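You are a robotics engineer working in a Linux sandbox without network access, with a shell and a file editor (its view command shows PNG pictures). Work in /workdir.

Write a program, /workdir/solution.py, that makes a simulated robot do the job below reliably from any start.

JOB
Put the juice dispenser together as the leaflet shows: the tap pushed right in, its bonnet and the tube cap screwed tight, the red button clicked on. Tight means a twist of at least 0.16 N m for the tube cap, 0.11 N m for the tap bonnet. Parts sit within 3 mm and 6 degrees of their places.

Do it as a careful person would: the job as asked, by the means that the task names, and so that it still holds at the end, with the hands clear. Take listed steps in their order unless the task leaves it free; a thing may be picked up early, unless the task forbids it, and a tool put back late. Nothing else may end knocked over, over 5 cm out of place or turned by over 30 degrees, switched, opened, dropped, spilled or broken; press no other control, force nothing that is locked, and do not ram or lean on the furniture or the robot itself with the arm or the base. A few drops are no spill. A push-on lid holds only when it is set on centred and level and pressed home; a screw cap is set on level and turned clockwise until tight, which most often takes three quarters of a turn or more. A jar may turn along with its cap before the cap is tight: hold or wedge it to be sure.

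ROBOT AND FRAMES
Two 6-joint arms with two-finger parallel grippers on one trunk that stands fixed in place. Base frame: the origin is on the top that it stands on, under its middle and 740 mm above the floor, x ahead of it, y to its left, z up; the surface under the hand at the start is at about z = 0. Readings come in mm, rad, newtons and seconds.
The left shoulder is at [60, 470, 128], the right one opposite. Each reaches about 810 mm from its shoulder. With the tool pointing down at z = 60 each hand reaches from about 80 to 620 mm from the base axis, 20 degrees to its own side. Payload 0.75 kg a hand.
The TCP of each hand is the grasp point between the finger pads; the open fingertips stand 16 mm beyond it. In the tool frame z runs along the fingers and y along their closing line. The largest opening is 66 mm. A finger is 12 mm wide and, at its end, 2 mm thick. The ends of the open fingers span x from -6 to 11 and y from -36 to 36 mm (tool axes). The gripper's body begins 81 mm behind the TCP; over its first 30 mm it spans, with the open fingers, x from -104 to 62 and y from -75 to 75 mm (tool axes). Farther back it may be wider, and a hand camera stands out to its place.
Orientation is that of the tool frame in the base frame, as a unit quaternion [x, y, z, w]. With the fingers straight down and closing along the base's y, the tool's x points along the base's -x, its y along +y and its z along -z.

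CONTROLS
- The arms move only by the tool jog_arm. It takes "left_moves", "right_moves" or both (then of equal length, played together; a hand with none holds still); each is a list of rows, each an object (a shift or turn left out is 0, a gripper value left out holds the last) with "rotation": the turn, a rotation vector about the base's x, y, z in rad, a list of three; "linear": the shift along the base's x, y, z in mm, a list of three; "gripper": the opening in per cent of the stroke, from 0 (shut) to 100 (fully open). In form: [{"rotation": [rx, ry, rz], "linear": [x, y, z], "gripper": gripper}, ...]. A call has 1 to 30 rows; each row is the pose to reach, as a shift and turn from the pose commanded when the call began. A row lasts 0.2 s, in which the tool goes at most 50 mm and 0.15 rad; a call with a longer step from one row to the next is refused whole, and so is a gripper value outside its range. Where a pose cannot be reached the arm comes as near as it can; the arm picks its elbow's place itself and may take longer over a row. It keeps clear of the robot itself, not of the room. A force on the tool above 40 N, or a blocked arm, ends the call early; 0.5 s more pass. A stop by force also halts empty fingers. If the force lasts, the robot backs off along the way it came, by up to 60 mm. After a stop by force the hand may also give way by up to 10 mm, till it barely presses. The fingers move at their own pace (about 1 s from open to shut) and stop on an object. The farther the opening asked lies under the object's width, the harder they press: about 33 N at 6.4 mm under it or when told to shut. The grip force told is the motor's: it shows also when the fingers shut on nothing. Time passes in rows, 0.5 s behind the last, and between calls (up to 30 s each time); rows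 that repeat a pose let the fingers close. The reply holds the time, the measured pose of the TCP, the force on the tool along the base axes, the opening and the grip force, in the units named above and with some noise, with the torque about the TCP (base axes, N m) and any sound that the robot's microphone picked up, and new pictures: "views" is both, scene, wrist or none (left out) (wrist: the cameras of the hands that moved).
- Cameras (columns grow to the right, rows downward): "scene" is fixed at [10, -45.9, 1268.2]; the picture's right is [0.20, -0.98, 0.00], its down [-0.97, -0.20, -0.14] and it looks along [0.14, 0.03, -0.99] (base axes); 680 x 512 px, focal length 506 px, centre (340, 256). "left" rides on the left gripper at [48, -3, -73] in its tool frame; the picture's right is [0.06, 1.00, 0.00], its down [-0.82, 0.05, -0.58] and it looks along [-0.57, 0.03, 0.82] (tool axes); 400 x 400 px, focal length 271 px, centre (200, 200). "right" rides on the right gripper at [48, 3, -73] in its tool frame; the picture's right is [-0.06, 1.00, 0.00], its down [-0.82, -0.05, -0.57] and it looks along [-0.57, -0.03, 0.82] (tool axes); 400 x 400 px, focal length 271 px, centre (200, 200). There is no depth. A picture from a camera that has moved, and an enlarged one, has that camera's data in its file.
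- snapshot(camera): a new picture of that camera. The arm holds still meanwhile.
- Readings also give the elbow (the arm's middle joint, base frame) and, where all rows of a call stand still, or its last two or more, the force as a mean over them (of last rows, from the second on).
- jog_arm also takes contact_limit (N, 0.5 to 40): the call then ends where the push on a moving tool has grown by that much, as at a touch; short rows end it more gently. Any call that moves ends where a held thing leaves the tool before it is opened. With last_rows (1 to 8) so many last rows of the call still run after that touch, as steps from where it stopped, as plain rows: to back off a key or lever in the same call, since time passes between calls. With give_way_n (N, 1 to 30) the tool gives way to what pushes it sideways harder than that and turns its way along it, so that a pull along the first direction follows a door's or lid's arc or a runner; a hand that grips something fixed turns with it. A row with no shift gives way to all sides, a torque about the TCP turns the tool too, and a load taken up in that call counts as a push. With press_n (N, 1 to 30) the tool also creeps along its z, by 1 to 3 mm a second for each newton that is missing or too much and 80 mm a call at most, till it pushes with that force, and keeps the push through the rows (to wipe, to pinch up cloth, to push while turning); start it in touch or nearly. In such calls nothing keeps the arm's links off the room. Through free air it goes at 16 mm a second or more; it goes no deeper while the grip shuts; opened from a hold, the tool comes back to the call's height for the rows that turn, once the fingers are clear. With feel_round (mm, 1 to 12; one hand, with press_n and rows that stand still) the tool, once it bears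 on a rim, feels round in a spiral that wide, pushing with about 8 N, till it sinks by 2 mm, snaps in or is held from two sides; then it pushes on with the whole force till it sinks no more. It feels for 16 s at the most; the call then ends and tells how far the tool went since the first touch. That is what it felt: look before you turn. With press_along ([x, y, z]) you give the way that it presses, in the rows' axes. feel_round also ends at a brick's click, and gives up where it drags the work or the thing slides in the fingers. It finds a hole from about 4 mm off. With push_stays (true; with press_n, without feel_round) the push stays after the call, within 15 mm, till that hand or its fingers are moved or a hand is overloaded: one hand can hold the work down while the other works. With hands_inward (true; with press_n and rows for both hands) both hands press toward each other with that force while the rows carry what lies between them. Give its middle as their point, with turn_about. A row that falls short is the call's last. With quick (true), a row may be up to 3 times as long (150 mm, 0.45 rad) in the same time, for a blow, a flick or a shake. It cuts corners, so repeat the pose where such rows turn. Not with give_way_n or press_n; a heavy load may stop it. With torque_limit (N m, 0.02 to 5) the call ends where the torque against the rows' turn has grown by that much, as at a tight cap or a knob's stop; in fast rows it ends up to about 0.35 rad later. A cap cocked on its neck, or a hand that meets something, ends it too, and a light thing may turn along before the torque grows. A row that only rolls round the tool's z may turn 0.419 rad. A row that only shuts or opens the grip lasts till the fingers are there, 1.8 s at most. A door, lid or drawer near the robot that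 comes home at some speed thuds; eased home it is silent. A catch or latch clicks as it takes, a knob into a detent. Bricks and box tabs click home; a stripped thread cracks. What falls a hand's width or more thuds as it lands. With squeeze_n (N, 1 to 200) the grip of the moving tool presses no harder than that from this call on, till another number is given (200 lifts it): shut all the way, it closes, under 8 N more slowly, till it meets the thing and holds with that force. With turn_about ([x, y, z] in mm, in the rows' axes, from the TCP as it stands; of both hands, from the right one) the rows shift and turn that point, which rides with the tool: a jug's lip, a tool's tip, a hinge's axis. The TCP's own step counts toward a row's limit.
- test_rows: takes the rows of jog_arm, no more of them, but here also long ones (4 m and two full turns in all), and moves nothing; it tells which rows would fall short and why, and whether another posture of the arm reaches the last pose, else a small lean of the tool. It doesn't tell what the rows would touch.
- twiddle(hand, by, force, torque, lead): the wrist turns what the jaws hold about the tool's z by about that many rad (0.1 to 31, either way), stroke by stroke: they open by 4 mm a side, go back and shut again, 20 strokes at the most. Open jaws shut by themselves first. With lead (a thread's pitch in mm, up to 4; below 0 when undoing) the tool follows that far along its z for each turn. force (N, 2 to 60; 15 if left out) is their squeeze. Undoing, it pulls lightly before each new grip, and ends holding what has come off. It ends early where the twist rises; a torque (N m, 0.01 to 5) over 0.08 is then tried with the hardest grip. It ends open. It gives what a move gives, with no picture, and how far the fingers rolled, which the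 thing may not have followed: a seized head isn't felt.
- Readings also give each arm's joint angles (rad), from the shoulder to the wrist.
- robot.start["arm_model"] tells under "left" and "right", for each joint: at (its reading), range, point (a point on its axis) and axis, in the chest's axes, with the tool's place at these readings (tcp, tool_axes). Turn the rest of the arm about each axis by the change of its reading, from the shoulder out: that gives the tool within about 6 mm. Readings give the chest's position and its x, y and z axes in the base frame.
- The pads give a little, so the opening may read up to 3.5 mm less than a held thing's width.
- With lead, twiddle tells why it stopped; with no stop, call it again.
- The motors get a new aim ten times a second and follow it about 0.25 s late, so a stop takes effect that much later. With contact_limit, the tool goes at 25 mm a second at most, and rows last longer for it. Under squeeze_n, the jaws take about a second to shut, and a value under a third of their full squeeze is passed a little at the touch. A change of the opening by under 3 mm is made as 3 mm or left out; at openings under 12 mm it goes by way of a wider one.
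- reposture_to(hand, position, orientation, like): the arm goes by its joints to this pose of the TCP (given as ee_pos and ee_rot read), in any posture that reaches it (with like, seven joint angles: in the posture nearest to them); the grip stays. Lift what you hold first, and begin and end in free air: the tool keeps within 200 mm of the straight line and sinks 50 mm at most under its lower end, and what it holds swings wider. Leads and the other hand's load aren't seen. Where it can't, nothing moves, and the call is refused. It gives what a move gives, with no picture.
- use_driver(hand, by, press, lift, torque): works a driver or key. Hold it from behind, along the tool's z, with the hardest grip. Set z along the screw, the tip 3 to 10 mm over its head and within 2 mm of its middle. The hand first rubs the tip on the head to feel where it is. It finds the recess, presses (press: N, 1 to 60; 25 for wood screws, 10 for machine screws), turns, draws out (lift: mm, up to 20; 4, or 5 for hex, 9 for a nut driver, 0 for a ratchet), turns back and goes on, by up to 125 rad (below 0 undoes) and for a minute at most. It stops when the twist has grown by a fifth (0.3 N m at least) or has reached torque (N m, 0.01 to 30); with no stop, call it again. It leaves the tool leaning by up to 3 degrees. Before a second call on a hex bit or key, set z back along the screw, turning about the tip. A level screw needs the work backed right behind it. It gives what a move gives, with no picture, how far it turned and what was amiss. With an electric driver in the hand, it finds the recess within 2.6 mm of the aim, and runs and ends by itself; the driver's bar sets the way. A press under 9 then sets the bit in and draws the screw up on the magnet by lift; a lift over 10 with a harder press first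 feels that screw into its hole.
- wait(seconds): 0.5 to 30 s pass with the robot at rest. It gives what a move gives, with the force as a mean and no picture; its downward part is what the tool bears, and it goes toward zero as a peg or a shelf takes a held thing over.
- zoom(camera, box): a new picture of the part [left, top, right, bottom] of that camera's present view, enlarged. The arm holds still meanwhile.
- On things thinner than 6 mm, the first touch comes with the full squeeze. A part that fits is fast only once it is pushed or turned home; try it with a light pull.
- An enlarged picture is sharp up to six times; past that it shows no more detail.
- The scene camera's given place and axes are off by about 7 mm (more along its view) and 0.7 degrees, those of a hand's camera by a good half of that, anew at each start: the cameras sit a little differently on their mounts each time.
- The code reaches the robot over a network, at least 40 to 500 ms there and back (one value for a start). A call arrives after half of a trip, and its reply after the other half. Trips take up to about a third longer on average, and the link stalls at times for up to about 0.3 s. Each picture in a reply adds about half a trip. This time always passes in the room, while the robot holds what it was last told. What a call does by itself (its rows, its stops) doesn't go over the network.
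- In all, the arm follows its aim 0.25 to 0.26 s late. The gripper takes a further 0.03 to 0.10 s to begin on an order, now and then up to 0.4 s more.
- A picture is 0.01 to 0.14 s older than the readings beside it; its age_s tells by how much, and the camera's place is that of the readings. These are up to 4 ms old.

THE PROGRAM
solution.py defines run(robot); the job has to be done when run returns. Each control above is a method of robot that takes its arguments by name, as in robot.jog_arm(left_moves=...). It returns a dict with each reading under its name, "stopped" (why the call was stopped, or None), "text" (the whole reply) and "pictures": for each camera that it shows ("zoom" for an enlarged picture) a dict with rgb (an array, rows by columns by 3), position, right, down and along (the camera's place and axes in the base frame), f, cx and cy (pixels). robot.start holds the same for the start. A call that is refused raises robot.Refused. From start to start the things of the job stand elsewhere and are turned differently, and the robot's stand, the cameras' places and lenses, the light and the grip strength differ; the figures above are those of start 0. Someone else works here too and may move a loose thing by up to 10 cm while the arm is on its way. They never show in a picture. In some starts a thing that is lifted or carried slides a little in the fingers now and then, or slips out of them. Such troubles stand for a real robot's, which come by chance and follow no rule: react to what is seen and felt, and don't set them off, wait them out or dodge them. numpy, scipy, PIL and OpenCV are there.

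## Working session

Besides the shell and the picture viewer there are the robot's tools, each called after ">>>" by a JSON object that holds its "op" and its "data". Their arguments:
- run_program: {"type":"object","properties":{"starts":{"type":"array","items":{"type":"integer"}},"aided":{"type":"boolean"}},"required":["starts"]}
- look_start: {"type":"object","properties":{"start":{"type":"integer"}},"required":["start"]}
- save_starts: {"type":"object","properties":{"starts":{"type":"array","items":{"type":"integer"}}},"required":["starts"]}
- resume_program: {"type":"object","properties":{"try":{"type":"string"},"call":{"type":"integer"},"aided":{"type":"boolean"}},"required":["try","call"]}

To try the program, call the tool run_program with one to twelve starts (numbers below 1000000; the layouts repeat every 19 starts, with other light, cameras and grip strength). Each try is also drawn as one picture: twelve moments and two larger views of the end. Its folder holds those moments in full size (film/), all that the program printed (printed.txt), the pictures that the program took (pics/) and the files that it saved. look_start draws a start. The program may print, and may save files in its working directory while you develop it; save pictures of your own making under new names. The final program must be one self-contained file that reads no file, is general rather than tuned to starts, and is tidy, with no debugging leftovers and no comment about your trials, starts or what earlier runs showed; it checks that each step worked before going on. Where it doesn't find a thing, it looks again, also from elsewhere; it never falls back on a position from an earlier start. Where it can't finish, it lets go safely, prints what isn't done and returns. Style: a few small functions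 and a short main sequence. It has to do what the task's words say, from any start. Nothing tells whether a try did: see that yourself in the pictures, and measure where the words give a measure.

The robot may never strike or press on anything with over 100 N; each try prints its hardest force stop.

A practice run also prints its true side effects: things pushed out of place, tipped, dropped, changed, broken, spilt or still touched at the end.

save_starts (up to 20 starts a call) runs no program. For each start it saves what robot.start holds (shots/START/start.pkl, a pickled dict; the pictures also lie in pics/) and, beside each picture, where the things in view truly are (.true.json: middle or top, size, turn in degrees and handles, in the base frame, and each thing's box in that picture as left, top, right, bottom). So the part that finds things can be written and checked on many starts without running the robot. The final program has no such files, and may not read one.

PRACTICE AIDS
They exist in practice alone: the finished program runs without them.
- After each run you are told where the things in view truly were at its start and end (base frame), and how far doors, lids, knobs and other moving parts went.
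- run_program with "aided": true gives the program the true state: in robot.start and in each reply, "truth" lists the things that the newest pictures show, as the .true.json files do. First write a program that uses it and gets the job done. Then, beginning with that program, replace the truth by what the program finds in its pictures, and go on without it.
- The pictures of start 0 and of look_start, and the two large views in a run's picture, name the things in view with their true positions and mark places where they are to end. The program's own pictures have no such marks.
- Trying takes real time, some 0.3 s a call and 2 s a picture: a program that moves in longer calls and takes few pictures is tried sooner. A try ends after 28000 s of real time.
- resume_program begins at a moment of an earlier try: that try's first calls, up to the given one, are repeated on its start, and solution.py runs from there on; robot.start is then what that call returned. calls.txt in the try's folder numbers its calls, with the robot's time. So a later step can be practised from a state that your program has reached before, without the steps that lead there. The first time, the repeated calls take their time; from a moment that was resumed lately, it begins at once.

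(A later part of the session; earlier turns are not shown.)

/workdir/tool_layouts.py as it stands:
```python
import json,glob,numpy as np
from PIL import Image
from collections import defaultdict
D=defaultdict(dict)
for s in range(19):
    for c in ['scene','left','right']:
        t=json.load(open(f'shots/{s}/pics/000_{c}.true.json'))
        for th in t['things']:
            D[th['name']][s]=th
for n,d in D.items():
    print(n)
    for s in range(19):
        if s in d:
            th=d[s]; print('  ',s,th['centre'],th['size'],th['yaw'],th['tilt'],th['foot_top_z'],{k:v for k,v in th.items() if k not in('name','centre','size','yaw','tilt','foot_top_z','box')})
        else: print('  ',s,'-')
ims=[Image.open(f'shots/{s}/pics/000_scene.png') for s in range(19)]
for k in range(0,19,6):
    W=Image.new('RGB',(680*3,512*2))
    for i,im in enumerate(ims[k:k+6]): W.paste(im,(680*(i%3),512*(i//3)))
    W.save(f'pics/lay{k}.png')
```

```bash
cd /workdir; cat dev/vis0.py; cat solution.py
```

```text
import numpy as np, cv2, json
from lib0 import T,inv,rv,ex,rx,ry,rz
class Box:
    def __init__(s,c,size,R=None,edges=True):
        s.M=T(R,c); s.h=np.array(size,float)/2; s.show=edges
    def edges(s,eye,step):
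        P=[];D=[]
        for a in range(3):
            n=max(1,int(round(2*s.h[a]/step))); t=(np.arange(n)+.5)/n*2-1
            for u in(-1,1):
                for v in(-1,1):
                    p=np.zeros((n,3)); p[:,a]=t*max(s.h[a]-1,0.1); p[:,(a+1)%3]=u*s.h[(a+1)%3]; p[:,(a+2)%3]=v*s.h[(a+2)%3]
                    P.append(p); D.append(np.tile(np.eye(3)[a],(n,1)))
        return np.vstack(P),np.vstack(D)
    def hides(s,eye,d,m):
        with np.errstate(all='ignore'):
            a=(-(s.h+m)-eye)/d; b=(s.h+m-eye)/d
        return np.maximum(np.minimum(a,b).max(1),0)<np.minimum(np.maximum(a,b).min(1),1)
class Tube:
    def __init__(s,c,r,z0,z1,bore=0,R=None,edges=True,solid=True):
        s.M=T(R,c); s.r,s.z0,s.z1,s.bore=r,z0,z1,bore; s.show=edges; s.solid=solid
    def edges(s,eye,step):
        P=[];D=[]
        for r in (s.r,s.bore):
            if r<=0: continue
            n=max(12,int(2*np.pi*r/step)); a=np.arange(n)*2*np.pi/n
            for z in (s.z0,s.z1):
                P.append(np.c_[r*np.cos(a),r*np.sin(a),np.full(n,z)]); D.append(np.c_[-np.sin(a),np.cos(a),np.zeros(n)])
        k=np.hypot(*eye[:2]); n=max(1,int((s.z1-s.z0)/step))
        if k>s.r:
            for g in(-1,1):
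                a=np.arctan2(eye[1],eye[0])+g*np.arccos(s.r/k)
                P.append(np.c_[np.full(n,s.r*np.cos(a)),np.full(n,s.r*np.sin(a)),s.z0+(np.arange(n)+.5)/n*(s.z1-s.z0)]); D.append(np.tile([0,0,1.],(n,1)))
        return np.vstack(P),np.vstack(D)
    def hides(s,eye,d,m):
        if not s.solid: return np.zeros(len(d),bool)
        def span(r):
            A=(d[:,:2]**2).sum(1)+1e-12; B=d[:,:2]@eye[:2]; C=eye[:2]@eye[:2]-r*r
            w=np.sqrt(np.maximum(B*B-A*C,0)); return (-B-w)/A,(-B+w)/A
        with np.errstate(all='ignore'):
            u=(s.z0-m-eye[2])/d[:,2]; v=(s.z1+m-eye[2])/d[:,2]
        a,b=span(s.r+m); a=np.maximum(np.maximum(a,np.minimum(u,v)),0); b=np.minimum(np.minimum(b,np.maximum(u,v)),1)
        if not s.bore: return a<b
        c,e=span(s.bore-m); return (a<b)&((a<c)|(b>e))
class Line:
    def __init__(s,pts,closed=False):
        s.M=np.eye(4); s.pts=np.array(pts,float); s.show=True
        if closed: s.pts=np.vstack([s.pts,s.pts[:1]])
    def edges(s,eye,step):
        P=[];D=[]
        for a,b in zip(s.pts,s.pts[1:]):
            L=np.linalg.norm(b-a); n=max(1,int(round(L/step))); t=(np.arange(n)+.5)/n
            P.append(a+t[:,None]*(b-a)); D.append(np.tile((b-a)/L,(n,1)))
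        return np.vstack(P),np.vstack(D)
    def hides(s,eye,d,m): return np.zeros(len(d),bool)
def ap(M,P): return P@M[:3,:3].T+M[:3,3]
def hidden(model,eye,P,m=-.15):
    h=np.zeros(len(P),bool)
    for s in model:
        I=inv(s.M); e=ap(I,eye); h|=s.hides(e,ap(I,P)-e,m)
    return h
def outline(model,eye,step,all=False):
    P=[];D=[];K=[]
    for k,s in enumerate(model):
        if not s.show: continue
        p,d=s.edges(ap(inv(s.M),eye),step); P.append(ap(s.M,p)); D.append(d@s.M[:3,:3].T); K.append(np.full(len(p),k))
    P=np.vstack(P);D=np.vstack(D);K=np.concatenate(K)
    if all: return P,D,K
    v=~hidden(model,eye,P)
    return P[v],D[v],K[v]
class View:
    def __init__(s,p,mask=None):
        s.rgb=p['rgb']; s.f,s.cx,s.cy=p['f'],p['cx'],p['cy']
        A=np.c_[p['right'],p['down'],p['along']]; u,_,v=np.linalg.svd(A)
        s.pose=T(u@v,p['position']); s.mask=mask
        s.img=cv2.GaussianBlur(np.sqrt(s.rgb.astype(np.float32)+8)*16,(0,0),.7)
    def px(s,X): return np.stack([s.cx-.5+s.f*X[...,0]/X[...,2],s.cy-.5+s.f*X[...,1]/X[...,2]],-1)
    def ray(s,u,v): return np.array([(u+.5-s.cx)/s.f,(v+.5-s.cy)/s.f,1])
    def free(s,uv,m=2):
        H,W=s.rgb.shape[:2]
        ok=(uv[:,0]>m)&(uv[:,0]<W-1-m)&(uv[:,1]>m)&(uv[:,1]<H-1-m)
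        if s.mask is not None: ok[ok]=~s.mask[uv[ok,1].astype(int),uv[ok,0].astype(int)]
        return ok
    def normals(s,X,D):
        uv=s.px(X); t=s.px(X+.1*D)-uv; t/=np.linalg.norm(t,axis=1,keepdims=True)+1e-12
        return uv,np.c_[-t[:,1],t[:,0]]
    def profile(s,uv,n,L,wide=(-2,-1,0,1,2)):
        o=np.arange(-L-1,L+1.01,.5); t=np.c_[n[:,1],-n[:,0]]
        acc=0
        for w in wide:
            q=((uv+w*t)[:,None]+o[None,:,None]*n[:,None]).astype(np.float32)
            acc=acc+cv2.remap(s.img,q[...,0],q[...,1],cv2.INTER_LINEAR,borderMode=cv2.BORDER_REPLICATE)
        acc/=len(wide)
        g=np.linalg.norm(acc[:,2:]-acc[:,:-2],axis=2)
        return o[1:-1],g
    def snap(s,uv,n,L):
        o,g=s.profile(uv,n,L)
        c=g[:,1:-1]; peak=(c>=g[:,:-2])&(c>g[:,2:])
        val=peak*c/(c+12)*np.exp(-.5*(o[1:-1]/(.6*L))**2)
        k=val.argmax(1); i=np.arange(len(k))
        a,b,d=g[i,k],g[i,k+1],g[i,k+2]
        off=o[k+1]+.5*np.clip(.5*(a-d)/np.minimum(a-2*b+d,-1e-6),-.5,.5)
        return off,(val[i,k]>0)*b*b/(b*b+36)
def load(path):
    p=json.load(open(path+'.json')); p['rgb']=cv2.imread(path+'.png')[...,::-1].copy(); return p
def fit(view,model,M,reach=(10,8,6,4,3,2,2,1.5),sig=(30,30,30,.2,.2,.2),step_px=5):
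    """M: object in the camera frame"""
    M0=M; Pinv=np.diag(1/np.array(sig,float)**2)
    for L in reach:
        step=step_px*np.linalg.norm(M[:3,3])/view.f
        P,D,K=outline(model,inv(M)[:3,3],step)
        X=ap(M,P); fr=X[:,2]>10; P,D,X=P[fr],D[fr],X[fr]
        uv,n=view.normals(X,D@M[:3,:3].T); ok=view.free(uv)
        P,X,uv,n=P[ok],X[ok],uv[ok],n[ok]
        if len(P)<8: return M,0,np.zeros((6,6))
        off,w=view.snap(uv,n,L)
        g=np.c_[n,-(n*X[:,:2]).sum(1)/X[:,2]]*view.f/X[:,2:]@M[:3,:3]
        J=np.c_[g,np.cross(P,g)]
        E=inv(M0)@M; e=np.r_[E[:3,3],rv(E)]; x=np.zeros(6)
        for _ in range(4):
            r=off-J@x; ww=w/(1+(r/(.3*L))**2)**2
            H=(J*ww[:,None]).T@J
            x=np.linalg.solve(H+Pinv,J.T@(ww*off)-Pinv@e)
        M=M@T(ex(x[3:]),x[:3])
    r=off-J@x
    return M,float((w*np.exp(-.5*(r/.7)**2)).mean()),H
def shifts(view,model,M,R=60,n_best=3):
    """coarse search by turning the camera"""
    step=6*np.linalg.norm(M[:3,3])/view.f
    P,D,K=outline(model,inv(M)[:3,3],step); X=ap(M,P); fr=X[:,2]>10
    uv,n=view.normals(X[fr],D[fr]@M[:3,:3].T)
    if not hasattr(view,'maps'):
        gx=cv2.Sobel(view.img,cv2.CV_32F,1,0)/8; gy=cv2.Sobel(view.img,cv2.CV_32F,0,1)/8
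        mag=np.sqrt((gx*gx+gy*gy).sum(2))+1e-3; view.maps=[]
        for k in range(8):
            a=k*np.pi/8; g=np.linalg.norm(gx*np.cos(a)+gy*np.sin(a),axis=2)
            m=(g/mag)**8*g*g/(g*g+100)
            m=cv2.GaussianBlur(cv2.dilate(m.astype(np.float32),np.ones((3,3))),(0,0),2)
            if view.mask is not None: m[view.mask]=.15
            view.maps.append(m)
    H,W=view.rgb.shape[:2]; pad=2*R+2
    maps=[cv2.copyMakeBorder(m,pad,pad,pad,pad,cv2.BORDER_CONSTANT,value=.15) for m in view.maps]
    b=np.round(np.arctan2(n[:,1],n[:,0])/np.pi*8).astype(int)%8
    S=np.zeros((2*R+1,2*R+1),np.float32)
    ok=(uv[:,0]>-R)&(uv[:,0]<W+R)&(uv[:,1]>-R)&(uv[:,1]<H+R)
    for (u,v),k in zip(np.round(uv[ok]).astype(int)+pad,b[ok]): S+=maps[k][v-R:v+R+1,u-R:u+R+1]
    out=[]; c=np.clip(uv[ok].mean(0),0,W)
    for _ in range(n_best):
        v,u=np.unravel_index(S.argmax(),S.shape); val=S[v,u]/ok.sum(); S[max(0,v-6):v+7,max(0,u-6):u+7]=0
        a=view.ray(*c); b2=view.ray(c[0]+u-R,c[1]+v-R); w=np.cross(a/np.linalg.norm(a),b2/np.linalg.norm(b2))
        out.append((val,T(ex(w))@M))
    return out
def draw(view,model,M,scale=2,col=(0,255,0),im=None,step_px=4):
    if im is None: im=cv2.resize(((view.rgb/255.)**.7*255).astype(np.uint8),None,fx=scale,fy=scale,interpolation=cv2.INTER_CUBIC)
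    P,D,K=outline(model,inv(M)[:3,3],step_px*np.linalg.norm(M[:3,3])/view.f)
    X=ap(M,P); uv=view.px(X[X[:,2]>10]); uv=uv[view.free(uv,0)]
    for u,v in (uv+.5)*scale-.5: cv2.circle(im,(int(round(u*8)),int(round(v*8))),6,col,-1,cv2.LINE_AA,3)
    return im
def save(name,ims,cols=3):
    if not isinstance(ims,list): ims=[ims]; cols=1
    h=max(i.shape[0] for i in ims); w=max(i.shape[1] for i in ims); cols=min(cols,len(ims))
    W=np.zeros((h*((len(ims)+cols-1)//cols),w*cols,3),np.uint8)
    for k,i in enumerate(ims): W[h*(k//cols):h*(k//cols)+i.shape[0],w*(k%cols):w*(k%cols)+i.shape[1]]=i
    cv2.imwrite('/workdir/pics/'+name+'.png',W[...,::-1])
import sys; sys.path.insert(0,'/workdir/dev')
from lib0 import *
def run(robot):
    b=Bot(robot); h='right'
    def st():
        r=b.call('snapshot',camera='scene'); print([t for t in r['truth'] if 'stand' in t['name']])
    b.joint('left',down([300,380,300]))
    S=T(rz(np.radians(-85)),[269,-43,0])
    # pinch the ring wall on the right side (local +x is base -y)
    G=S@T(rz(np.pi/2)@ry(np.pi),[69,44,147+4])
    if ik(h,G) is None: print('no')
    U=G.copy(); U[2,3]+=60
    b.joint(h,tocmd(h,U),grip=35,still=2); b.show(h)
    b.pic(h)
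    b.line(h,tocmd(h,G@T(None,[0,0,-2])),step=10,still=3); b.show(h); b.pic(h)
    b.rows(h,[b.cmd[h]],grip=0); b.show(h,'shut'); b.pic(h)
    for i in range(7):
        r=b.line(h,T(None,[-10,0,0])@b.cmd[h],step=5,still=2); b.show(h,'drag'); print(r.get('right_mean force'))
    st()
    for i in range(5):
        r=b.line(h,T(None,[0,0,6])@b.cmd[h],step=5,still=2); b.show(h,'lift'); print(r.get('right_mean force'))
    st()
    b.line(h,T(None,[0,0,-30])@b.cmd[h],step=3,still=2); b.show(h,'down')
    b.rows(h,[b.cmd[h]],grip=35); b.show(h,'open')
    b.line(h,T(None,[0,0,60])@b.cmd[h],step=20,still=2); b.show(h,'up')
    st()
    b.save()
```

```bash
cd /workdir; python3 tool_layouts.py; cat dev/t6.py dev/t3.py | head -150
```

```text
dispenser stand
   0 [343.0, -10.0, 74.0] [148.0, 236.0, 147.0] 88.0 0 [0.0, 147.0] {}
   1 [365.0, -35.0, 74.0] [148.0, 236.0, 147.0] -77.0 0 [0.0, 147.0] {}
   2 [373.0, 45.0, 74.0] [148.0, 236.0, 147.0] 95.0 0 [0.0, 147.0] {}
   3 [339.0, 8.0, 74.0] [148.0, 236.0, 147.0] 96.0 0 [0.0, 147.0] {}
   4 [368.0, -1.0, 74.0] [148.0, 236.0, 147.0] -88.0 0 [0.0, 147.0] {}
   5 [384.0, 0.0, 74.0] [148.0, 236.0, 147.0] -87.0 0 [0.0, 147.0] {}
   6 [375.0, -3.0, 74.0] [148.0, 236.0, 147.0] -79.0 0 [0.0, 147.0] {}
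   7 [285.0, -23.0, 74.0] [148.0, 236.0, 147.0] 87.0 0 [0.0, 147.0] {}
   8 [387.0, -2.0, 74.0] [148.0, 236.0, 147.0] -92.0 0 [0.0, 147.0] {}
   9 [295.0, -62.0, 74.0] [148.0, 236.0, 147.0] -89.0 0 [0.0, 147.0] {}
   10 [342.0, -38.0, 74.0] [148.0, 236.0, 147.0] -85.0 0 [0.0, 147.0] {}
   11 [350.0, 10.0, 74.0] [148.0, 236.0, 147.0] -95.0 0 [0.0, 147.0] {}
   12 [345.0, 93.0, 74.0] [148.0, 236.0, 147.0] 88.0 0 [0.0, 147.0] {}
   13 [378.0, -14.0, 74.0] [148.0, 236.0, 147.0] 93.0 0 [0.0, 147.0] {}
   14 [269.0, -43.0, 74.0] [148.0, 236.0, 147.0] -85.0 0 [0.0, 147.0] {}
   15 [306.0, 50.0, 74.0] [148.0, 236.0, 147.0] -90.0 0 [0.0, 147.0] {}
   16 [215.0, -18.0, 74.0] [148.0, 236.0, 147.0] -103.0 0 [0.0, 147.0] {}
   17 [510.0, 62.0, 74.0] [148.0, 236.0, 147.0] -88.0 0 [0.0, 147.0] {}
   18 [379.0, -7.0, 74.0] [148.0, 236.0, 147.0] -73.0 0 [0.0, 147.0] {}
drip pan
   0 [176.0, 210.0, 8.0] [90.0, 56.0, 16.0] 147.0 0 [0.0, 16.0] {}
   1 [178.0, -92.0, 8.0] [90.0, 56.0, 16.0] -72.0 0 [0.0, 16.0] {}
   2 [213.0, 259.0, 8.0] [90.0, 56.0, 16.0] -30.0 0 [0.0, 16.0] {}
   3 [345.0, 457.0, 8.0] [90.0, 56.0, 16.0] 34.0 0 [0.0, 16.0] {}
   4 [385.0, 202.0, 8.0] [90.0, 56.0, 16.0] 166.0 0 [0.0, 16.0] {}
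   5 [146.0, 101.0, 8.0] [90.0, 56.0, 16.0] 57.0 0 [0.0, 16.0] {}
   6 [200.0, 200.0, 8.0] [90.0, 56.0, 16.0] -69.0 0 [0.0, 16.0] {}
   7 [302.0, 157.0, 8.0] [90.0, 56.0, 16.0] -53.0 0 [0.0, 16.0] {}
   8 [230.0, 147.0, 8.0] [90.0, 56.0, 16.0] -90.0 0 [0.0, 16.0] {}
   9 [46.0, 238.0, 8.0] [90.0, 56.0, 16.0] 130.0 0 [0.0, 16.0] {}
   10 [171.0, 253.0, 8.0] [90.0, 56.0, 16.0] 3.0 0 [0.0, 16.0] {}
   11 [162.0, 106.0, 8.0] [90.0, 56.0, 16.0] 78.0 0 [0.0, 16.0] {}
   12 [250.0, 311.0, 8.0] [90.0, 56.0, 16.0] 145.0 0 [0.0, 16.0] {}
   13 [176.0, 165.0, 8.0] [90.0, 56.0, 16.0] 58.0 0 [0.0, 16.0] {}
   14 [344.0, 381.0, 8.0] [90.0, 56.0, 16.0] -143.0 0 [0.0, 16.0] {}
   15 [266.0, 395.0, 8.0] [90.0, 56.0, 16.0] -150.0 0 [0.0, 16.0] {}
   16 [481.0, 12.0, 8.0] [90.0, 56.0, 16.0] -77.0 0 [0.0, 16.0] {}
   17 [200.0, 231.0, 8.0] [90.0, 56.0, 16.0] 42.0 0 [0.0, 16.0] {}
   18 [177.0, -2.0, 8.0] [90.0, 56.0, 16.0] 97.0 0 [0.0, 16.0] {}
drip grid
   0 [243.0, 354.0, 11.0] [80.0, 46.0, 21.0] 5.0 0 [0.0, 21.0] {}
   1 [167.0, 119.0, 11.0] [80.0, 46.0, 21.0] 57.0 0 [0.0, 21.0] {}
   2 [426.0, 453.0, 11.0] [80.0, 46.0, 21.0] 128.0 0 [0.0, 21.0] {}
   3 [269.0, 258.0, 11.0] [80.0, 46.0, 21.0] 147.0 0 [0.0, 21.0] {}
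   4 [227.0, 157.0, 11.0] [80.0, 46.0, 21.0] 66.0 0 [0.0, 21.0] {}
   5 [179.0, 314.0, 11.0] [80.0, 46.0, 21.0] 144.0 0 [0.0, 21.0] {}
   6 [447.0, 391.0, 11.0] [80.0, 46.0, 21.0] 180.0 0 [0.0, 21.0] {}
   7 [153.0, 356.0, 11.0] [80.0, 46.0, 21.0] -97.0 0 [0.0, 21.0] {}
   8 [375.0, 187.0, 11.0] [80.0, 46.0, 21.0] 0.0 0 [0.0, 21.0] {}
   9 [105.0, 54.0, 11.0] [80.0, 46.0, 21.0] 44.0 0 [0.0, 21.0] {}
   10 [520.0, 298.0, 11.0] [80.0, 46.0, 21.0] -17.0 0 [0.0, 21.0] {}
   11 [251.0, 210.0, 11.0] [80.0, 46.0, 21.0] -19.0 0 [0.0, 21.0] {}
   12 [282.0, 479.0, 11.0] [80.0, 46.0, 21.0] -171.0 0 [0.0, 21.0] {}
   13 [301.0, 243.0, 11.0] [80.0, 46.0, 21.0] 140.0 0 [0.0, 21.0] {}
   14 [107.0, 125.0, 11.0] [80.0, 46.0, 21.0] 68.0 0 [0.0, 21.0] {}
   15 [411.0, 517.0, 11.0] [80.0, 46.0, 21.0] 132.0 0 [0.0, 21.0] {}
   16 [195.0, 154.0, 11.0] [80.0, 46.0, 21.0] 150.0 0 [0.0, 21.0] {}
   17 [155.0, 16.0, 11.0] [80.0, 46.0, 21.0] 84.0 0 [0.0, 21.0] {}
   18 [309.0, 251.0, 11.0] [80.0, 46.0, 21.0] 103.0 0 [0.0, 21.0] {}
cooling block
   0 [270.0, 510.0, 11.0] [95.0, 56.0, 21.0] -48.0 0 [0.0, 21.0] {}
   1 [127.0, 285.0, 11.0] [95.0, 56.0, 21.0] 170.0 0 [0.0, 21.0] {}
   2 [275.0, 420.0, 11.0] [95.0, 56.0, 21.0] 26.0 0 [0.0, 21.0] {}
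   3 [218.0, 457.0, 11.0] [95.0, 56.0, 21.0] 135.0 0 [0.0, 21.0] {}
   4 [277.0, 345.0, 11.0] [95.0, 56.0, 21.0] -179.0 0 [0.0, 21.0] {}
   5 [450.0, 429.0, 11.0] [95.0, 56.0, 21.0] 3.0 0 [0.0, 21.0] {}
   6 [233.0, 351.0, 11.0] [95.0, 56.0, 21.0] -156.0 0 [0.0, 21.0] {}
   7 [79.0, 166.0, 11.0] [95.0, 56.0, 21.0] -172.0 0 [0.0, 21.0] {}
   8 [256.0, 479.0, 11.0] [95.0, 56.0, 21.0] 39.0 0 [0.0, 21.0] {}
   9 [336.0, 100.0, 11.0] [95.0, 56.0, 21.0] -166.0 0 [0.0, 21.0] {}
   10 [277.0, 350.0, 11.0] [95.0, 56.0, 21.0] -90.0 0 [0.0, 21.0] {}
   11 [137.0, 323.0, 11.0] [95.0, 56.0, 21.0] -126.0 0 [0.0, 21.0] {}
   12 [142.0, 191.0, 11.0] [95.0, 56.0, 21.0] -78.0 0 [0.0, 21.0] {}
   13 [233.0, 411.0, 11.0] [95.0, 56.0, 21.0] 148.0 0 [0.0, 21.0] {}
   14 [223.0, 166.0, 11.0] [95.0, 56.0, 21.0] 90.0 0 [0.0, 21.0] {}
   15 [4.0, 175.0, 11.0] [95.0, 56.0, 21.0] -100.0 0 [0.0, 21.0] {}
   16 [174.0, 347.0, 11.0] [95.0, 56.0, 21.0] -171.0 0 [0.0, 21.0] {}
   17 [251.0, 441.0, 11.0] [95.0, 56.0, 21.0] -33.0 0 [0.0, 21.0] {}
   18 [166.0, 259.0, 11.0] [95.0, 56.0, 21.0] 102.0 0 [0.0, 21.0] {}
juice tank
   0 [421.0, 207.0, 60.0] [130.0, 153.0, 120.0] -122.0 0 [0.0, 120.0] {}
   1 [380.0, 291.0, 60.0] [130.0, 153.0, 120.0] 95.0 0 [0.0, 120.0] {}
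   2 [425.0, 252.0, 60.0] [130.0, 153.0, 120.0] 43.0 0 [0.0, 120.0] {}
   3 [517.0, 222.0, 60.0] [130.0, 153.0, 120.0] 47.0 0 [0.0, 120.0] {}
   4 [602.0, 241.0, 60.0] [130.0, 153.0, 120.0] 60.0 0 [0.0, 120.0] {}
   5 [413.0, 243.0, 60.0] [130.0, 153.0, 120.0] 47.0 0 [0.0, 120.0] {}
   6 [532.0, 216.0, 60.0] [130.0, 153.0, 120.0] 139.0 0 [0.0, 120.0] {}
   7 [363.0, 329.0, 60.0] [130.0, 153.0, 120.0] -54.0 0 [0.0, 120.0] {}
   8 [524.0, 222.0, 60.0] [130.0, 153.0, 120.0] 177.0 0 [0.0, 120.0] {}
   9 [494.0, 173.0, 60.0] [130.0, 153.0, 120.0] 16.0 0 [0.0, 120.0] {}
   10 [510.0, 147.0, 60.0] [130.0, 153.0, 120.0] 103.0 0 [0.0, 120.0] {}
   11 [390.0, 260.0, 60.0] [130.0, 153.0, 120.0] -11.0 0 [0.0, 120.0] {}
   12 [438.0, 293.0, 60.0] [130.0, 153.0, 120.0] 2.0 0 [0.0, 120.0] {}
   13 [485.0, 171.0, 60.0] [130.0, 153.0, 120.0] -108.0 0 [0.0, 120.0] {}
   14 [410.0, 187.0, 60.0] [130.0, 153.0, 120.0] 43.0 0 [0.0, 120.0] {}
   15 [473.0, 233.0, 60.0] [130.0, 153.0, 120.0] -109.0 0 [0.0, 120.0] {}
   16 [375.0, 314.0, 60.0] [130.0, 153.0, 120.0] -27.0 0 [0.0, 120.0] {}
   17 [421.0, 279.0, 60.0] [130.0, 153.0, 120.0] 141.0 0 [0.0, 120.0] {}
   18 [459.0, 344.0, 60.0] [130.0, 153.0, 120.0] 61.0 0 [0.0, 120.0] {}
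tap body
   0 [290.0, -359.0, 12.0] [25.0, 68.0, 56.0] 2.0 90 [-1.0, 25.0] {}
   1 [178.0, -371.0, 12.0] [25.0, 68.0, 56.0] 89.0 90 [-1.0, 25.0] {}
   2 [75.0, -295.0, 12.0] [25.0, 68.0, 56.0] -84.0 90 [-1.0, 25.0] {}
   3 [86.0, -99.0, 12.0] [25.0, 68.0, 56.0] -109.0 90 [-1.0, 25.0] {}
   4 [175.0, -41.0, 12.0] [25.0, 68.0, 56.0] -152.0 90 [-1.0, 25.0] {}
   5 [277.0, -440.0, 12.0] [25.0, 68.0, 56.0] -134.0 90 [-1.0, 25.0] {}
   6 [282.0, -165.0, 12.0] [25.0, 68.0, 56.0] -162.0 90 [-1.0, 25.0] {}
   7 [44.0, -154.0, 12.0] [25.0, 68.0, 56.0] 56.0 90 [-1.0, 25.0] {}
   8 [57.0, -245.0, 12.0] [25.0, 68.0, 56.0] -13.0 90 [-1.0, 25.0] {}
   9 [194.0, -188.0, 12.0] [25.0, 68.0, 56.0] -42.0 90 [-1.0, 25.0] {}
   10 [67.0, -215.0, 12.0] [25.0, 68.0, 56.0] 126.0 90 [-1.0, 25.0] {}
   11 [190.0, -385.0, 12.0] [25.0, 68.0, 56.0] -37.0 90 [-1.0, 25.0] {}
   12 [416.0, -157.0, 12.0] [25.0, 68.0, 56.0] 154.0 90 [-1.0, 25.0] {}
   13 [176.0, -140.0, 12.0] [25.0, 68.0, 56.0] -22.0 90 [-1.0, 25.0] {}
   14 [68.0, -171.0, 12.0] [25.0, 68.0, 56.0] 151.0 90 [-1.0, 25.0] {}
   15 [124.0, -95.0, 12.0] [25.0, 68.0, 56.0] 170.0 90 [-1.0, 25.0] {}
   16 [367.0, -488.0, 12.0] [25.0, 68.0, 56.0] 29.0 90 [-1.0, 25.0] {}
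   17 [297.0, 44.0, 12.0] [25.0, 68.0, 56.0] -90.0 90 [-1.0, 25.0] {}
   18 [246.0, -453.0, 12.0] [25.0, 68.0, 56.0] -28.0 90 [-1.0, 25.0] {}
valve plunger
   0 [185.0, -282.0, 35.0] [12.0, 12.0, 50.0] -72.0 0 [10.0, 60.0] {}
   1 [249.0, -340.0, 35.0] [12.0, 12.0, 50.0] -90.0 0 [10.0, 60.0] {}
   2 [179.0, -186.0, 35.0] [12.0, 12.0, 50.0] -94.0 0 [10.0, 60.0] {}
   3 [247.0, -249.0, 35.0] [12.0, 12.0, 50.0] -85.0 0 [10.0, 60.0] {}
   4 [221.0, -271.0, 35.0] [12.0, 12.0, 50.0] -77.0 0 [10.0, 60.0] {}
   5 [270.0, -291.0, 35.0] [12.0, 12.0, 50.0] -79.0 0 [10.0, 60.0] {}
   6 [192.0, -297.0, 35.0] [12.0, 12.0, 50.0] -91.0 0 [10.0, 60.0] {}
   7 [205.0, -348.0, 35.0] [12.0, 12.0, 50.0] -93.0 0 [10.0, 60.0] {}
   8 [253.0, -345.0, 35.0] [12.0, 12.0, 50.0] -86.0 0 [10.0, 60.0] {}
   9 -
   10 [210.0, -364.0, 35.0] [12.0, 12.0, 50.0] -94.0 0 [10.0, 60.0] {}
   11 [259.0, -297.0, 35.0] [12.0, 12.0, 50.0] -93.0 0 [10.0, 60.0] {}
   12 [171.0, -230.0, 35.0] [12.0, 12.0, 50.0] -117.0 0 [10.0, 60.0] {}
   13 [264.0, -302.0, 35.0] [12.0, 12.0, 50.0] -90.0 0 [10.0, 60.0] {}
   14 [201.0, -357.0, 35.0] [12.0, 12.0, 50.0] -92.0 0 [10.0, 60.0] {}
   15 [204.0, -280.0, 35.0] [12.0, 12.0, 50.0] -89.0 0 [10.0, 60.0] {}
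   16 [135.0, -342.0, 35.0] [12.0, 12.0, 50.0] -112.0 0 [10.0, 60.0] {}
   17 [214.0, -275.0, 35.0] [12.0, 12.0, 50.0] -96.0 0 [10.0, 60.0] {}
   18 [249.0, -290.0, 35.0] [12.0, 12.0, 50.0] -90.0 0 [10.0, 60.0] {}
ice tube
   0 [451.0, -146.0, 60.0] [40.0, 40.0, 120.0] 159.0 0 [0.0, 120.0] {}
   1 [410.0, -194.0, 60.0] [40.0, 40.0, 120.0] -65.0 0 [0.0, 120.0] {}
   2 [469.0, -140.0, 60.0] [40.0, 40.0, 120.0] 11.0 0 [0.0, 120.0] {}
   3 [440.0, -158.0, 60.0] [40.0, 40.0, 120.0] -175.0 0 [0.0, 120.0] {}
   4 [456.0, -172.0, 60.0] [40.0, 40.0, 120.0] -8.0 0 [0.0, 120.0] {}
   5 [423.0, -146.0, 60.0] [40.0, 40.0, 120.0] -16.0 0 [0.0, 120.0] {}
   6 [429.0, -166.0, 60.0] [40.0, 40.0, 120.0] -76.0 0 [0.0, 120.0] {}
   7 [483.0, -41.0, 60.0] [40.0, 40.0, 120.0] 28.0 0 [0.0, 120.0] {}
   8 [440.0, -130.0, 60.0] [40.0, 40.0, 120.0] -34.0 0 [0.0, 120.0] {}
   9 [378.0, -204.0, 60.0] [40.0, 40.0, 120.0] -68.0 0 [0.0, 120.0] {}
   10 [423.0, -222.0, 60.0] [40.0, 40.0, 120.0] 61.0 0 [0.0, 120.0] {}
   11 [450.0, -119.0, 60.0] [40.0, 40.0, 120.0] -110.0 0 [0.0, 120.0] {}
   12 [426.0, -77.0, 60.0] [40.0, 40.0, 120.0] -87.0 0 [0.0, 120.0] {}
   13 [428.0, -131.0, 60.0] [40.0, 40.0, 120.0] -85.0 0 [0.0, 120.0] {}
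   14 [409.0, -200.0, 60.0] [40.0, 40.0, 120.0] -179.0 0 [0.0, 120.0] {}
   15 [349.0, -135.0, 60.0] [40.0, 40.0, 120.0] 125.0 0 [0.0, 120.0] {}
   16 [467.0, -103.0, 60.0] [40.0, 40.0, 120.0] -118.0 0 [0.0, 120.0] {}
   17 [442.0, -169.0, 60.0] [40.0, 40.0, 120.0] 143.0 0 [0.0, 120.0] {}
   18 [430.0, -182.0, 60.0] [40.0, 40.0, 120.0] -71.0 0 [0.0, 120.0] {}
tank lid
   0 [442.0, -293.0, 24.0] [134.0, 134.0, 47.0] -85.0 0 [0.0, 47.0] {}
   1 [418.0, -360.0, 24.0] [134.0, 134.0, 47.0] 101.0 0 [0.0, 47.0] {}
   2 [392.0, -323.0, 24.0] [134.0, 134.0, 47.0] -11.0 0 [0.0, 47.0] {}
   3 [396.0, -374.0, 24.0] [134.0, 134.0, 47.0] -4.0 0 [0.0, 47.0] {}
   4 [398.0, -418.0, 24.0] [134.0, 134.0, 47.0] 69.0 0 [0.0, 47.0] {}
   5 [433.0, -276.0, 24.0] [134.0, 134.0, 47.0] -87.0 0 [0.0, 47.0] {}
   6 [370.0, -319.0, 24.0] [134.0, 134.0, 47.0] 90.0 0 [0.0, 47.0] {}
   7 [368.0, -323.0, 24.0] [134.0, 134.0, 47.0] 78.0 0 [0.0, 47.0] {}
   8 [420.0, -281.0, 24.0] [134.0, 134.0, 47.0] -79.0 0 [0.0, 47.0] {}
   9 [362.0, -339.0, 24.0] [134.0, 134.0, 47.0] -29.0 0 [0.0, 47.0] {}
   10 [367.0, -341.0, 24.0] [134.0, 134.0, 47.0] -86.0 0 [0.0, 47.0] {}
   11 [380.0, -451.0, 24.0] [134.0, 134.0, 47.0] 178.0 0 [0.0, 47.0] {}
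   12 [374.0, -317.0, 24.0] [134.0, 134.0, 47.0] 75.0 0 [0.0, 47.0] {}
   13 [432.0, -259.0, 24.0] [134.0, 134.0, 47.0] 88.0 0 [0.0, 47.0] {}
   14 [351.0, -351.0, 24.0] [134.0, 134.0, 47.0] -2.0 0 [0.0, 47.0] {}
   15 [353.0, -270.0, 24.0] [134.0, 134.0, 47.0] -87.0 0 [0.0, 47.0] {}
   16 [360.0, -320.0, 24.0] [134.0, 134.0, 47.0] -101.0 0 [0.0, 47.0] {}
   17 [368.0, -388.0, 24.0] [134.0, 134.0, 47.0] -3.0 0 [0.0, 47.0] {}
   18 [412.0, -371.0, 24.0] [134.0, 134.0, 47.0] 177.0 0 [0.0, 47.0] {}
tap bonnet
   0 [121.0, 9.0, 8.0] [33.0, 33.0, 16.0] -121.0 0 [0.0, 16.0] {}
   1 [278.0, -176.0, 8.0] [33.0, 33.0, 16.0] -70.0 0 [0.0, 16.0] {}
   2 [309.0, -100.0, 8.0] [33.0, 33.0, 16.0] 16.0 0 [0.0, 16.0] {}
   3 [170.0, -170.0, 8.0] [33.0, 33.0, 16.0] -52.0 0 [0.0, 16.0] {}
   4 [331.0, -133.0, 8.0] [33.0, 33.0, 16.0] 47.0 0 [0.0, 16.0] {}
   5 [211.0, -121.0, 8.0] [33.0, 33.0, 16.0] -15.0 0 [0.0, 16.0] {}
   6 [198.0, -127.0, 8.0] [33.0, 33.0, 16.0] 69.0 0 [0.0, 16.0] {}
   7 [167.0, -177.0, 8.0] [33.0, 33.0, 16.0] -76.0 0 [0.0, 16.0] {}
   8 [81.0, -106.0, 8.0] [33.0, 33.0, 16.0] 111.0 0 [0.0, 16.0] {}
   9 [67.0, -216.0, 8.0] [33.0, 33.0, 16.0] -176.0 0 [0.0, 16.0] {}
   10 [158.0, -68.0, 8.0] [33.0, 33.0, 16.0] 113.0 0 [0.0, 16.0] {}
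   11 [183.0, -110.0, 8.0] [33.0, 33.0, 16.0] 132.0 0 [0.0, 16.0] {}
   12 [110.0, 40.0, 8.0] [33.0, 33.0, 16.0] -8.0 0 [0.0, 16.0] {}
   13 [203.0, 22.0, 8.0] [33.0, 33.0, 16.0] -137.0 0 [0.0, 16.0] {}
   14 [249.0, -226.0, 8.0] [33.0, 33.0, 16.0] -167.0 0 [0.0, 16.0] {}
   15 [118.0, -8.0, 8.0] [33.0, 33.0, 16.0] 118.0 0 [0.0, 16.0] {}
   16 [168.0, -184.0, 8.0] [33.0, 33.0, 16.0] 80.0 0 [0.0, 16.0] {}
   17 [176.0, -137.0, 8.0] [33.0, 33.0, 16.0] 158.0 0 [0.0, 16.0] {}
   18 [81.0, -177.0, 8.0] [33.0, 33.0, 16.0] -112.0 0 [0.0, 16.0] {}
tap button
   0 [350.0, -421.0, 8.0] [22.0, 22.0, 16.0] 14.0 0 [0.0, 16.0] {}
   1 [98.0, -336.0, 8.0] [22.0, 22.0, 16.0] -157.0 0 [0.0, 16.0] {}
   2 -
   3 [154.0, -333.0, 8.0] [22.0, 22.0, 16.0] 81.0 0 [0.0, 16.0] {}
   4 [165.0, -341.0, 8.0] [22.0, 22.0, 16.0] 96.0 0 [0.0, 16.0] {}
   5 [86.0, -204.0, 8.0] [22.0, 22.0, 16.0] 114.0 0 [0.0, 16.0] {}
   6 [173.0, -385.0, 8.0] [22.0, 22.0, 16.0] 147.0 0 [0.0, 16.0] {}
   7 [244.0, -478.0, 8.0] [22.0, 22.0, 16.0] 111.0 0 [0.0, 16.0] {}
   8 [184.0, -347.0, 8.0] [22.0, 22.0, 16.0] -151.0 0 [0.0, 16.0] {}
   9 [63.0, -315.0, 8.0] [22.0, 22.0, 16.0] -7.0 0 [0.0, 16.0] {}
   10 [337.0, -523.0, 8.0] [22.0, 22.0, 16.0] 126.0 0 [0.0, 16.0] {}
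   11 [136.0, -247.0, 8.0] [22.0, 22.0, 16.0] -72.0 0 [0.0, 16.0] {}
   12 [362.0, -451.0, 8.0] [22.0, 22.0, 16.0] 167.0 0 [0.0, 16.0] {}
   13 [97.0, -296.0, 8.0] [22.0, 22.0, 16.0] 33.0 0 [0.0, 16.0] {}
   14 [331.0, -503.0, 8.0] [22.0, 22.0, 16.0] 84.0 0 [0.0, 16.0] {}
   15 [12.0, -243.0, 8.0] [22.0, 22.0, 16.0] 55.0 0 [0.0, 16.0] {}
   16 [185.0, -425.0, 8.0] [22.0, 22.0, 16.0] -87.0 0 [0.0, 16.0] {}
   17 [95.0, -332.0, 8.0] [22.0, 22.0, 16.0] -142.0 0 [0.0, 16.0] {}
   18 [174.0, -338.0, 8.0] [22.0, 22.0, 16.0] -49.0 0 [0.0, 16.0] {}
tube cap
   0 [308.0, -145.0, 8.0] [49.0, 49.0, 16.0] -84.0 0 [0.0, 16.0] {}
   1 [340.0, -190.0, 8.0] [49.0, 49.0, 16.0] -90.0 0 [0.0, 16.0] {}
   2 [397.0, -89.0, 8.0] [49.0, 49.0, 16.0] 92.0 0 [0.0, 16.0] {}
   3 [387.0, -258.0, 8.0] [49.0, 49.0, 16.0] -176.0 0 [0.0, 16.0] {}
   4 [338.0, -248.0, 8.0] [49.0, 49.0, 16.0] 111.0 0 [0.0, 16.0] {}
   5 [327.0, -131.0, 8.0] [49.0, 49.0, 16.0] -19.0 0 [0.0, 16.0] {}
   6 [354.0, -155.0, 8.0] [49.0, 49.0, 16.0] -79.0 0 [0.0, 16.0] {}
   7 [359.0, -176.0, 8.0] [49.0, 49.0, 16.0] -59.0 0 [0.0, 16.0] {}
   8 [260.0, -176.0, 8.0] [49.0, 49.0, 16.0] 144.0 0 [0.0, 16.0] {}
   9 [303.0, -183.0, 8.0] [49.0, 49.0, 16.0] -98.0 0 [0.0, 16.0] {}
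   10 [301.0, -215.0, 8.0] [49.0, 49.0, 16.0] 4.0 0 [0.0, 16.0] {}
   11 [296.0, -127.0, 8.0] [49.0, 49.0, 16.0] -88.0 0 [0.0, 16.0] {}
   12 [188.0, -55.0, 8.0] [49.0, 49.0, 16.0] -123.0 0 [0.0, 16.0] {}
   13 [271.0, -153.0, 8.0] [49.0, 49.0, 16.0] 67.0 0 [0.0, 16.0] {}
   14 [341.0, -228.0, 8.0] [49.0, 49.0, 16.0] -107.0 0 [0.0, 16.0] {}
   15 [220.0, -87.0, 8.0] [49.0, 49.0, 16.0] -173.0 0 [0.0, 16.0] {}
   16 [336.0, -194.0, 8.0] [49.0, 49.0, 16.0] -1.0 0 [0.0, 16.0] {}
   17 [332.0, -40.0, 8.0] [49.0, 49.0, 16.0] -117.0 0 [0.0, 16.0] {}
   18 [358.0, -209.0, 8.0] [49.0, 49.0, 16.0] 92.0 0 [0.0, 16.0] {}
tap holder
   0 [194.0, -242.0, 14.0] [110.0, 80.0, 29.0] -72.0 0 [0.0, 29.0] {}
   1 [270.0, -305.0, 14.0] [110.0, 80.0, 29.0] -90.0 0 [0.0, 29.0] {}
   2 [202.0, -152.0, 14.0] [110.0, 80.0, 29.0] -94.0 0 [0.0, 29.0] {}
   3 [265.0, -213.0, 14.0] [110.0, 80.0, 29.0] -85.0 0 [0.0, 29.0] {}
   4 [234.0, -232.0, 14.0] [110.0, 80.0, 29.0] -77.0 0 [0.0, 29.0] {}
   5 [284.0, -252.0, 14.0] [110.0, 80.0, 29.0] -79.0 0 [0.0, 29.0] {}
   6 [213.0, -262.0, 14.0] [110.0, 80.0, 29.0] -91.0 0 [0.0, 29.0] {}
   7 [227.0, -314.0, 14.0] [110.0, 80.0, 29.0] -93.0 0 [0.0, 29.0] {}
   8 [272.0, -309.0, 14.0] [110.0, 80.0, 29.0] -86.0 0 [0.0, 29.0] {}
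   9 [205.0, -308.0, 14.0] [110.0, 80.0, 29.0] -98.0 0 [0.0, 29.0] {}
   10 [233.0, -331.0, 14.0] [110.0, 80.0, 29.0] -94.0 0 [0.0, 29.0] {}
   11 [282.0, -263.0, 14.0] [110.0, 80.0, 29.0] -93.0 0 [0.0, 29.0] {}
   12 [206.0, -208.0, 14.0] [110.0, 80.0, 29.0] -117.0 0 [0.0, 29.0] {}
   13 [285.0, -267.0, 14.0] [110.0, 80.0, 29.0] -90.0 0 [0.0, 29.0] {}
   14 [223.0, -323.0, 14.0] [110.0, 80.0, 29.0] -92.0 0 [0.0, 29.0] {}
   15 [225.0, -245.0, 14.0] [110.0, 80.0, 29.0] -89.0 0 [0.0, 29.0] {}
   16 [167.0, -317.0, 14.0] [110.0, 80.0, 29.0] -112.0 0 [0.0, 29.0] {}
   17 [238.0, -242.0, 14.0] [110.0, 80.0, 29.0] -96.0 0 [0.0, 29.0] {}
   18 [270.0, -255.0, 14.0] [110.0, 80.0, 29.0] -90.0 0 [0.0, 29.0] {}
leaflet
   0 -
   1 [624.0, -321.0, 133.0] [420.0, 193.0, 265.0] -90.0 0 [0.0, 265.0] {}
   2 [619.0, -216.0, 133.0] [420.0, 193.0, 265.0] -88.0 0 [0.0, 265.0] {}
   3 [629.0, -250.0, 133.0] [420.0, 193.0, 265.0] -90.0 0 [0.0, 265.0] {}
   4 -
   5 [619.0, -336.0, 133.0] [420.0, 193.0, 265.0] -89.0 0 [0.0, 265.0] {}
   6 [627.0, -265.0, 133.0] [420.0, 193.0, 265.0] -91.0 0 [0.0, 265.0] {}
   7 [575.0, -320.0, 133.0] [420.0, 193.0, 265.0] -92.0 0 [0.0, 265.0] {}
   8 [627.0, -261.0, 133.0] [420.0, 193.0, 265.0] -90.0 0 [0.0, 265.0] {}
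   9 [579.0, -330.0, 133.0] [420.0, 193.0, 265.0] -90.0 0 [0.0, 265.0] {}
   10 [570.0, -353.0, 133.0] [420.0, 193.0, 265.0] -91.0 0 [0.0, 265.0] {}
   11 [601.0, -291.0, 133.0] [420.0, 193.0, 265.0] -88.0 0 [0.0, 265.0] {}
   12 [578.0, -213.0, 133.0] [420.0, 193.0, 265.0] -91.0 0 [0.0, 265.0] {}
   13 [628.0, -300.0, 133.0] [420.0, 193.0, 265.0] -89.0 0 [0.0, 265.0] {}
   14 [568.0, -354.0, 133.0] [420.0, 193.0, 265.0] -89.0 0 [0.0, 265.0] {}
   15 [550.0, -274.0, 133.0] [420.0, 193.0, 265.0] -90.0 0 [0.0, 265.0] {}
   16 [565.0, -388.0, 133.0] [420.0, 193.0, 265.0] -90.0 0 [0.0, 265.0] {}
   17 [629.0, -280.0, 133.0] [420.0, 193.0, 265.0] -90.0 0 [0.0, 265.0] {}
   18 [629.0, -280.0, 133.0] [420.0, 193.0, 265.0] -90.0 0 [0.0, 265.0] {}
from t5 import *
import sys
Y=rx(-np.pi/2)
def hexring(r,y,ph): return [[r*np.cos(a+ph),y,r*np.sin(a+ph)] for a in np.arange(6)*np.pi/3]
def tap(rb=12,z0=-18,z1=22,rs=6.2,z2=-35,rn=9.5,y0=30,y1=35,rc=12.5,rh=9.5,y2=53,y3=56,rt=7,ph=np.pi/6):
    m=[Tube([0,0,0],rb,z0,z1-1),Tube([0,0,0],rs,z2+1,z0),Tube([0,0,0],rn,8,y0,R=Y),Tube([0,0,0],rc,y0,y1,R=Y),Tube([0,0,0],rh*.85,y1,y2,R=Y,edges=False)]
    a,b,c=hexring(rh,y1,ph),hexring(rh,y2,ph),hexring(rt,y3,ph)
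    m+=[Line([p,q]) for p,q in zip(a,b)]+[Line(b,True),Line(c,True)]
    return m
def tank(ro=65,ri=62,h=120,rs=12,zs=28,y0=62,y1=88,so=25,si=21,sz=20,zf=3):
    return [Tube([0,0,0],ro,0,h,ri,solid=False),Tube([0,0,zs],rs,-y1,-y0,R=Y),Tube([0,0,0],so,zf,sz,si,solid=False)]
def rectl(w,d,z): return Line([[a*w/2,b*d/2,z] for a,b in[(-1,-1),(1,-1),(1,1),(-1,1)]],True)
def pan(w=90,d=56,h=16,wi=84,di=50,wf=80,df=46,zf=2.):
    return [Box([0,0,h/2-.5],[w,d,h-1],edges=False) for _ in []]+[rectl(w,d,h-1),rectl(wi,di,h-1),rectl(wf,df,zf)]
def grid(w=80,d=46,h=21,pitch=8,sw=4.5,sl=36):
    return [Box([0,0,h/2],[w,d,h])]+[Line([[i*pitch+a*sw/2,b*sl/2,h] for a,b in[(-1,-1),(1,-1),(1,1),(-1,1)]],True) for i in range(-4,5)]
def block(w=95,d=56,h=21): return [Box([0,0,h/2],[w,d,h])]
def holder(w=110,d=80,h=24,hx=-25,hy=-22,hr=7,px=35,py=-21,pr=6,pz=34,sr=3.5,sz=60,bx=-25,by=28,bw=20,bd=8,bz=29):
    return [Box([0,0,h/2],[w,d,h]),Tube([hx,hy,0],hr,h-1,h),Tube([px,py,0],pr,h,pz),Tube([px,py,0],sr,pz,sz-1),Box([bx,by,(h+bz)/2],[bw,bd,bz-h])]
def bonnet(r=16.2,h=16,ri=4.3): return [Tube([0,0,0],r,0,h,ri)]
def cap(r=24.2,h=16): return [Tube([0,0,0],r,0,h)]
def button(r=11,h=13,rt=8,ht=16): return [Tube([0,0,0],r,0,h),Tube([0,0,0],rt,ht-.1,ht)]
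def tube(r=20,h=120,ri=18.5): return [Tube([0,0,0],r,0,h,ri)]
def lid(r=67,z0=6,z1=8,rk=12,k0=33,k1=46.5): return [Tube([0,0,0],r,z0,z1),Tube([0,0,0],rk,k0,k1)]
tr={t['name']:t for t in log[0]['truth']}
import json
tr={t['name']:t for t in json.load(open('../shots/14/pics/000_scene.true.json'))['things']}
def W(n,off=(0,0,0),R=np.eye(3)):
    t=tr[n]; return T(rz(np.radians(t['yaw']))@R,t['centre'] if n=='tap body' else t['centre'][:2]+[0])@T(None,off)
S='../runs/003_start14/pics/'
jobs={'tap':(tap,W('tap body',(0,-22,7),rz(-np.pi/2)@ry(np.pi/2)),[20,21,22],['013'],('ph',)),
'tank':(tank,W('juice tank',(0,11.5,0)),[12,13,14],['012'],('h',)),
'pan':(pan,W('drip pan'),[15,16],['009'],('h',)),
'grid':(grid,W('drip grid'),[17,18],['010'],('w',)),
'block':(block,W('cooling block'),[19],['011'],('w',)),
'holder':(holder,W('tap holder'),[23,24],['021'],('w',)),
'bonnet':(bonnet,W('tap bonnet'),[25,26],['018'],('h',)),
'cap':(cap,W('tube cap'),[27],['020'],('h',)),
'button':(button,W('tap button'),[29],['019'],('r',)),
'tube':(tube,W('ice tube'),[30],['016'],('r',)),
'lid':(lid,W('tank lid'),[28],['017'],('r',))}
def fmask(v,gap):
    m=np.zeros(v.rgb.shape[:2],np.uint8)
    for s in(-1,1):
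        P=np.array([[x,s*(gap/2+y),z] for xs,ys,z in[((-4,10),(-1,3),17),((-25,26),(2,26),-40)] for x in xs for y in ys])
        cv2.fillConvexPoly(m,cv2.convexHull(v.px(ap(inv(v.mount),P)).astype(np.int32)),1)
    return m>0
if __name__=='__main__':
  ims=[]
  for n in sys.argv[1:]:
    fn,Wd,idx,sc,fixed=jobs[n]; views=[];Ms=[];sigs=[]
    for i in idx:
        v=cview(log[i]); v.mask=fmask(v,66); views.append(v); sigs.append((5,5,5,.01,.01,.01))
    for s in sc:
        v=View(load(S+s+'_zoom')); v.pose=T(None,[-9,-13,1])@v.pose; views.append(v); sigs.append((5,5,5,.01,.01,.01))
    for v,sg in zip(views,sigs):
        M,s,H=locate(v,fn(),inv(v.pose)@Wd,R=25 if v.mask is not None else 50,sig=sg); Ms.append(M)
    print(n); par,Ms=measure(fn,views,Ms,fixed=fixed,sigs=sigs,reach=(12,10,8,6,5,4,3,3,2,2))
    for v,M in zip(views,Ms):
        E=inv(Wd)@v.pose@M; print('   ',E[:3,3],np.degrees(rv(E))); im=draw(v,fn(**par),M,1.2); ims.append(im if im.shape[1]<500 else im[67:547,168:648])
  save('a',ims,4)
from meas import *
def stand(L=236,Wd=148,plate=10,cy=44,zf=112,ro=71,ri=67,zt=147,bx=29,by=37.5,bw=21,bd=16,bx2=29,by2=37.5,bw2=21,bd2=16,zb=135,lx=54,lw=10.8,ld=43,py=-76.5,pw=91,pd=57,pz=7,nz=138,nw=17):
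    m=[Box([0,0,plate/2],[Wd,L,plate]),Tube([0,cy,0],ro,plate,zf),Tube([0,cy,0],ro,zf,zt,ri)]
    m+=[Box([a*bx,cy+by,(zf+zb)/2],[bw,bd,zb-zf]) for a in(-1,1)]
    m+=[Box([a*bx2,cy-by2,(zf+zb)/2],[bw2,bd2,zb-zf]) for a in(-1,1)]
    m+=[Box([a*lx,cy,(zf+zb)/2],[lw,ld,zb-zf]) for a in(-1,1)]
    m+=[Line([[a*pw/2,py+b*pd/2,plate] for a,b in[(-1,-1),(1,-1),(1,1),(-1,1)]],True)]
    m+=[Line([[-ri*np.sin(a),cy+ri*np.cos(a),zf+.05] for a in np.linspace(0,2*np.pi,61)])]
    return m
if __name__=='__main__':
    log=pickle.load(open('../runs/004_start14/log.pkl','rb'))
    masks={h:cv2.dilate((np.percentile([l['pic']['rgb'].max(2) for l in log if l['cam']==h],80,axis=0)<70).astype(np.uint8),np.ones((5,5)))>0 for h in('left','right')}
    W=T(rz(np.radians(-85)),[269,-43,0]); m=stand(); views=[];Ms=[];ls=[]
    for l in log:
        v=View(l['pic'],masks[l['cam']]); M,sc,H=locate(v,m,inv(v.pose)@W)
        if sc>.45: views.append(v); Ms.append(M); ls.append(l)
    par,Ms=measure(stand,views,Ms,fixed=('L','zt'))
    out=[]
    for v,M,l in zip(views,Ms,ls):
        M,sc,H=fit(v,stand(**par),M,reach=(2,1.5)); out.append((l['cam'],l['read'],v.pose,M,H,l['cmd']))
    pickle.dump(out,open('t3.pkl','wb')); print(len(out))
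```

>>> {"op": "look_start", "data": {"start": 14}}

```text
time_s: 0.0
left_ee_pos: [395.9, 469.2, 256.9]
left_ee_rot: [0.0, 1.0, 0.001, -0.008]
left_contact_force: [-0.4, 0.6, -0.4]
left_moment: [-0.02, -0.04, 0.0]
left_finger_gap: 65.9
left_gripper_force: 0.0
left_joint angles: [0.003, -0.065, 0.0, 1.55, -0.002, 1.672, 0.002]
left_elbow: [100.0, 469.9, 430.9]
right_ee_pos: [324.4, -263.8, 261.7]
right_ee_rot: [-0.002, 1.0, -0.005, -0.005]
right_contact_force: [0.2, -1.3, 0.8]
right_moment: [0.01, -0.04, 0.0]
right_finger_gap: 65.9
right_gripper_force: 0.1
right_joint angles: [0.663, -0.066, 0.0, 1.536, -0.002, 1.688, 0.66]
right_elbow: [91.0, -445.1, 431.0]
chest position: [0.1, -0.1, 128.0]
chest axes: [[1.0, 0.0, 0.0], [0.0, 1.0, 0.0], [0.0, 0.0, 1.0]]
pictures: runs/007_start14/pics/000_scene.png, runs/007_start14/pics/000_right.png, runs/007_start14/pics/000_left.png
```

View /workdir/runs/007_start14/pics/000_scene.png

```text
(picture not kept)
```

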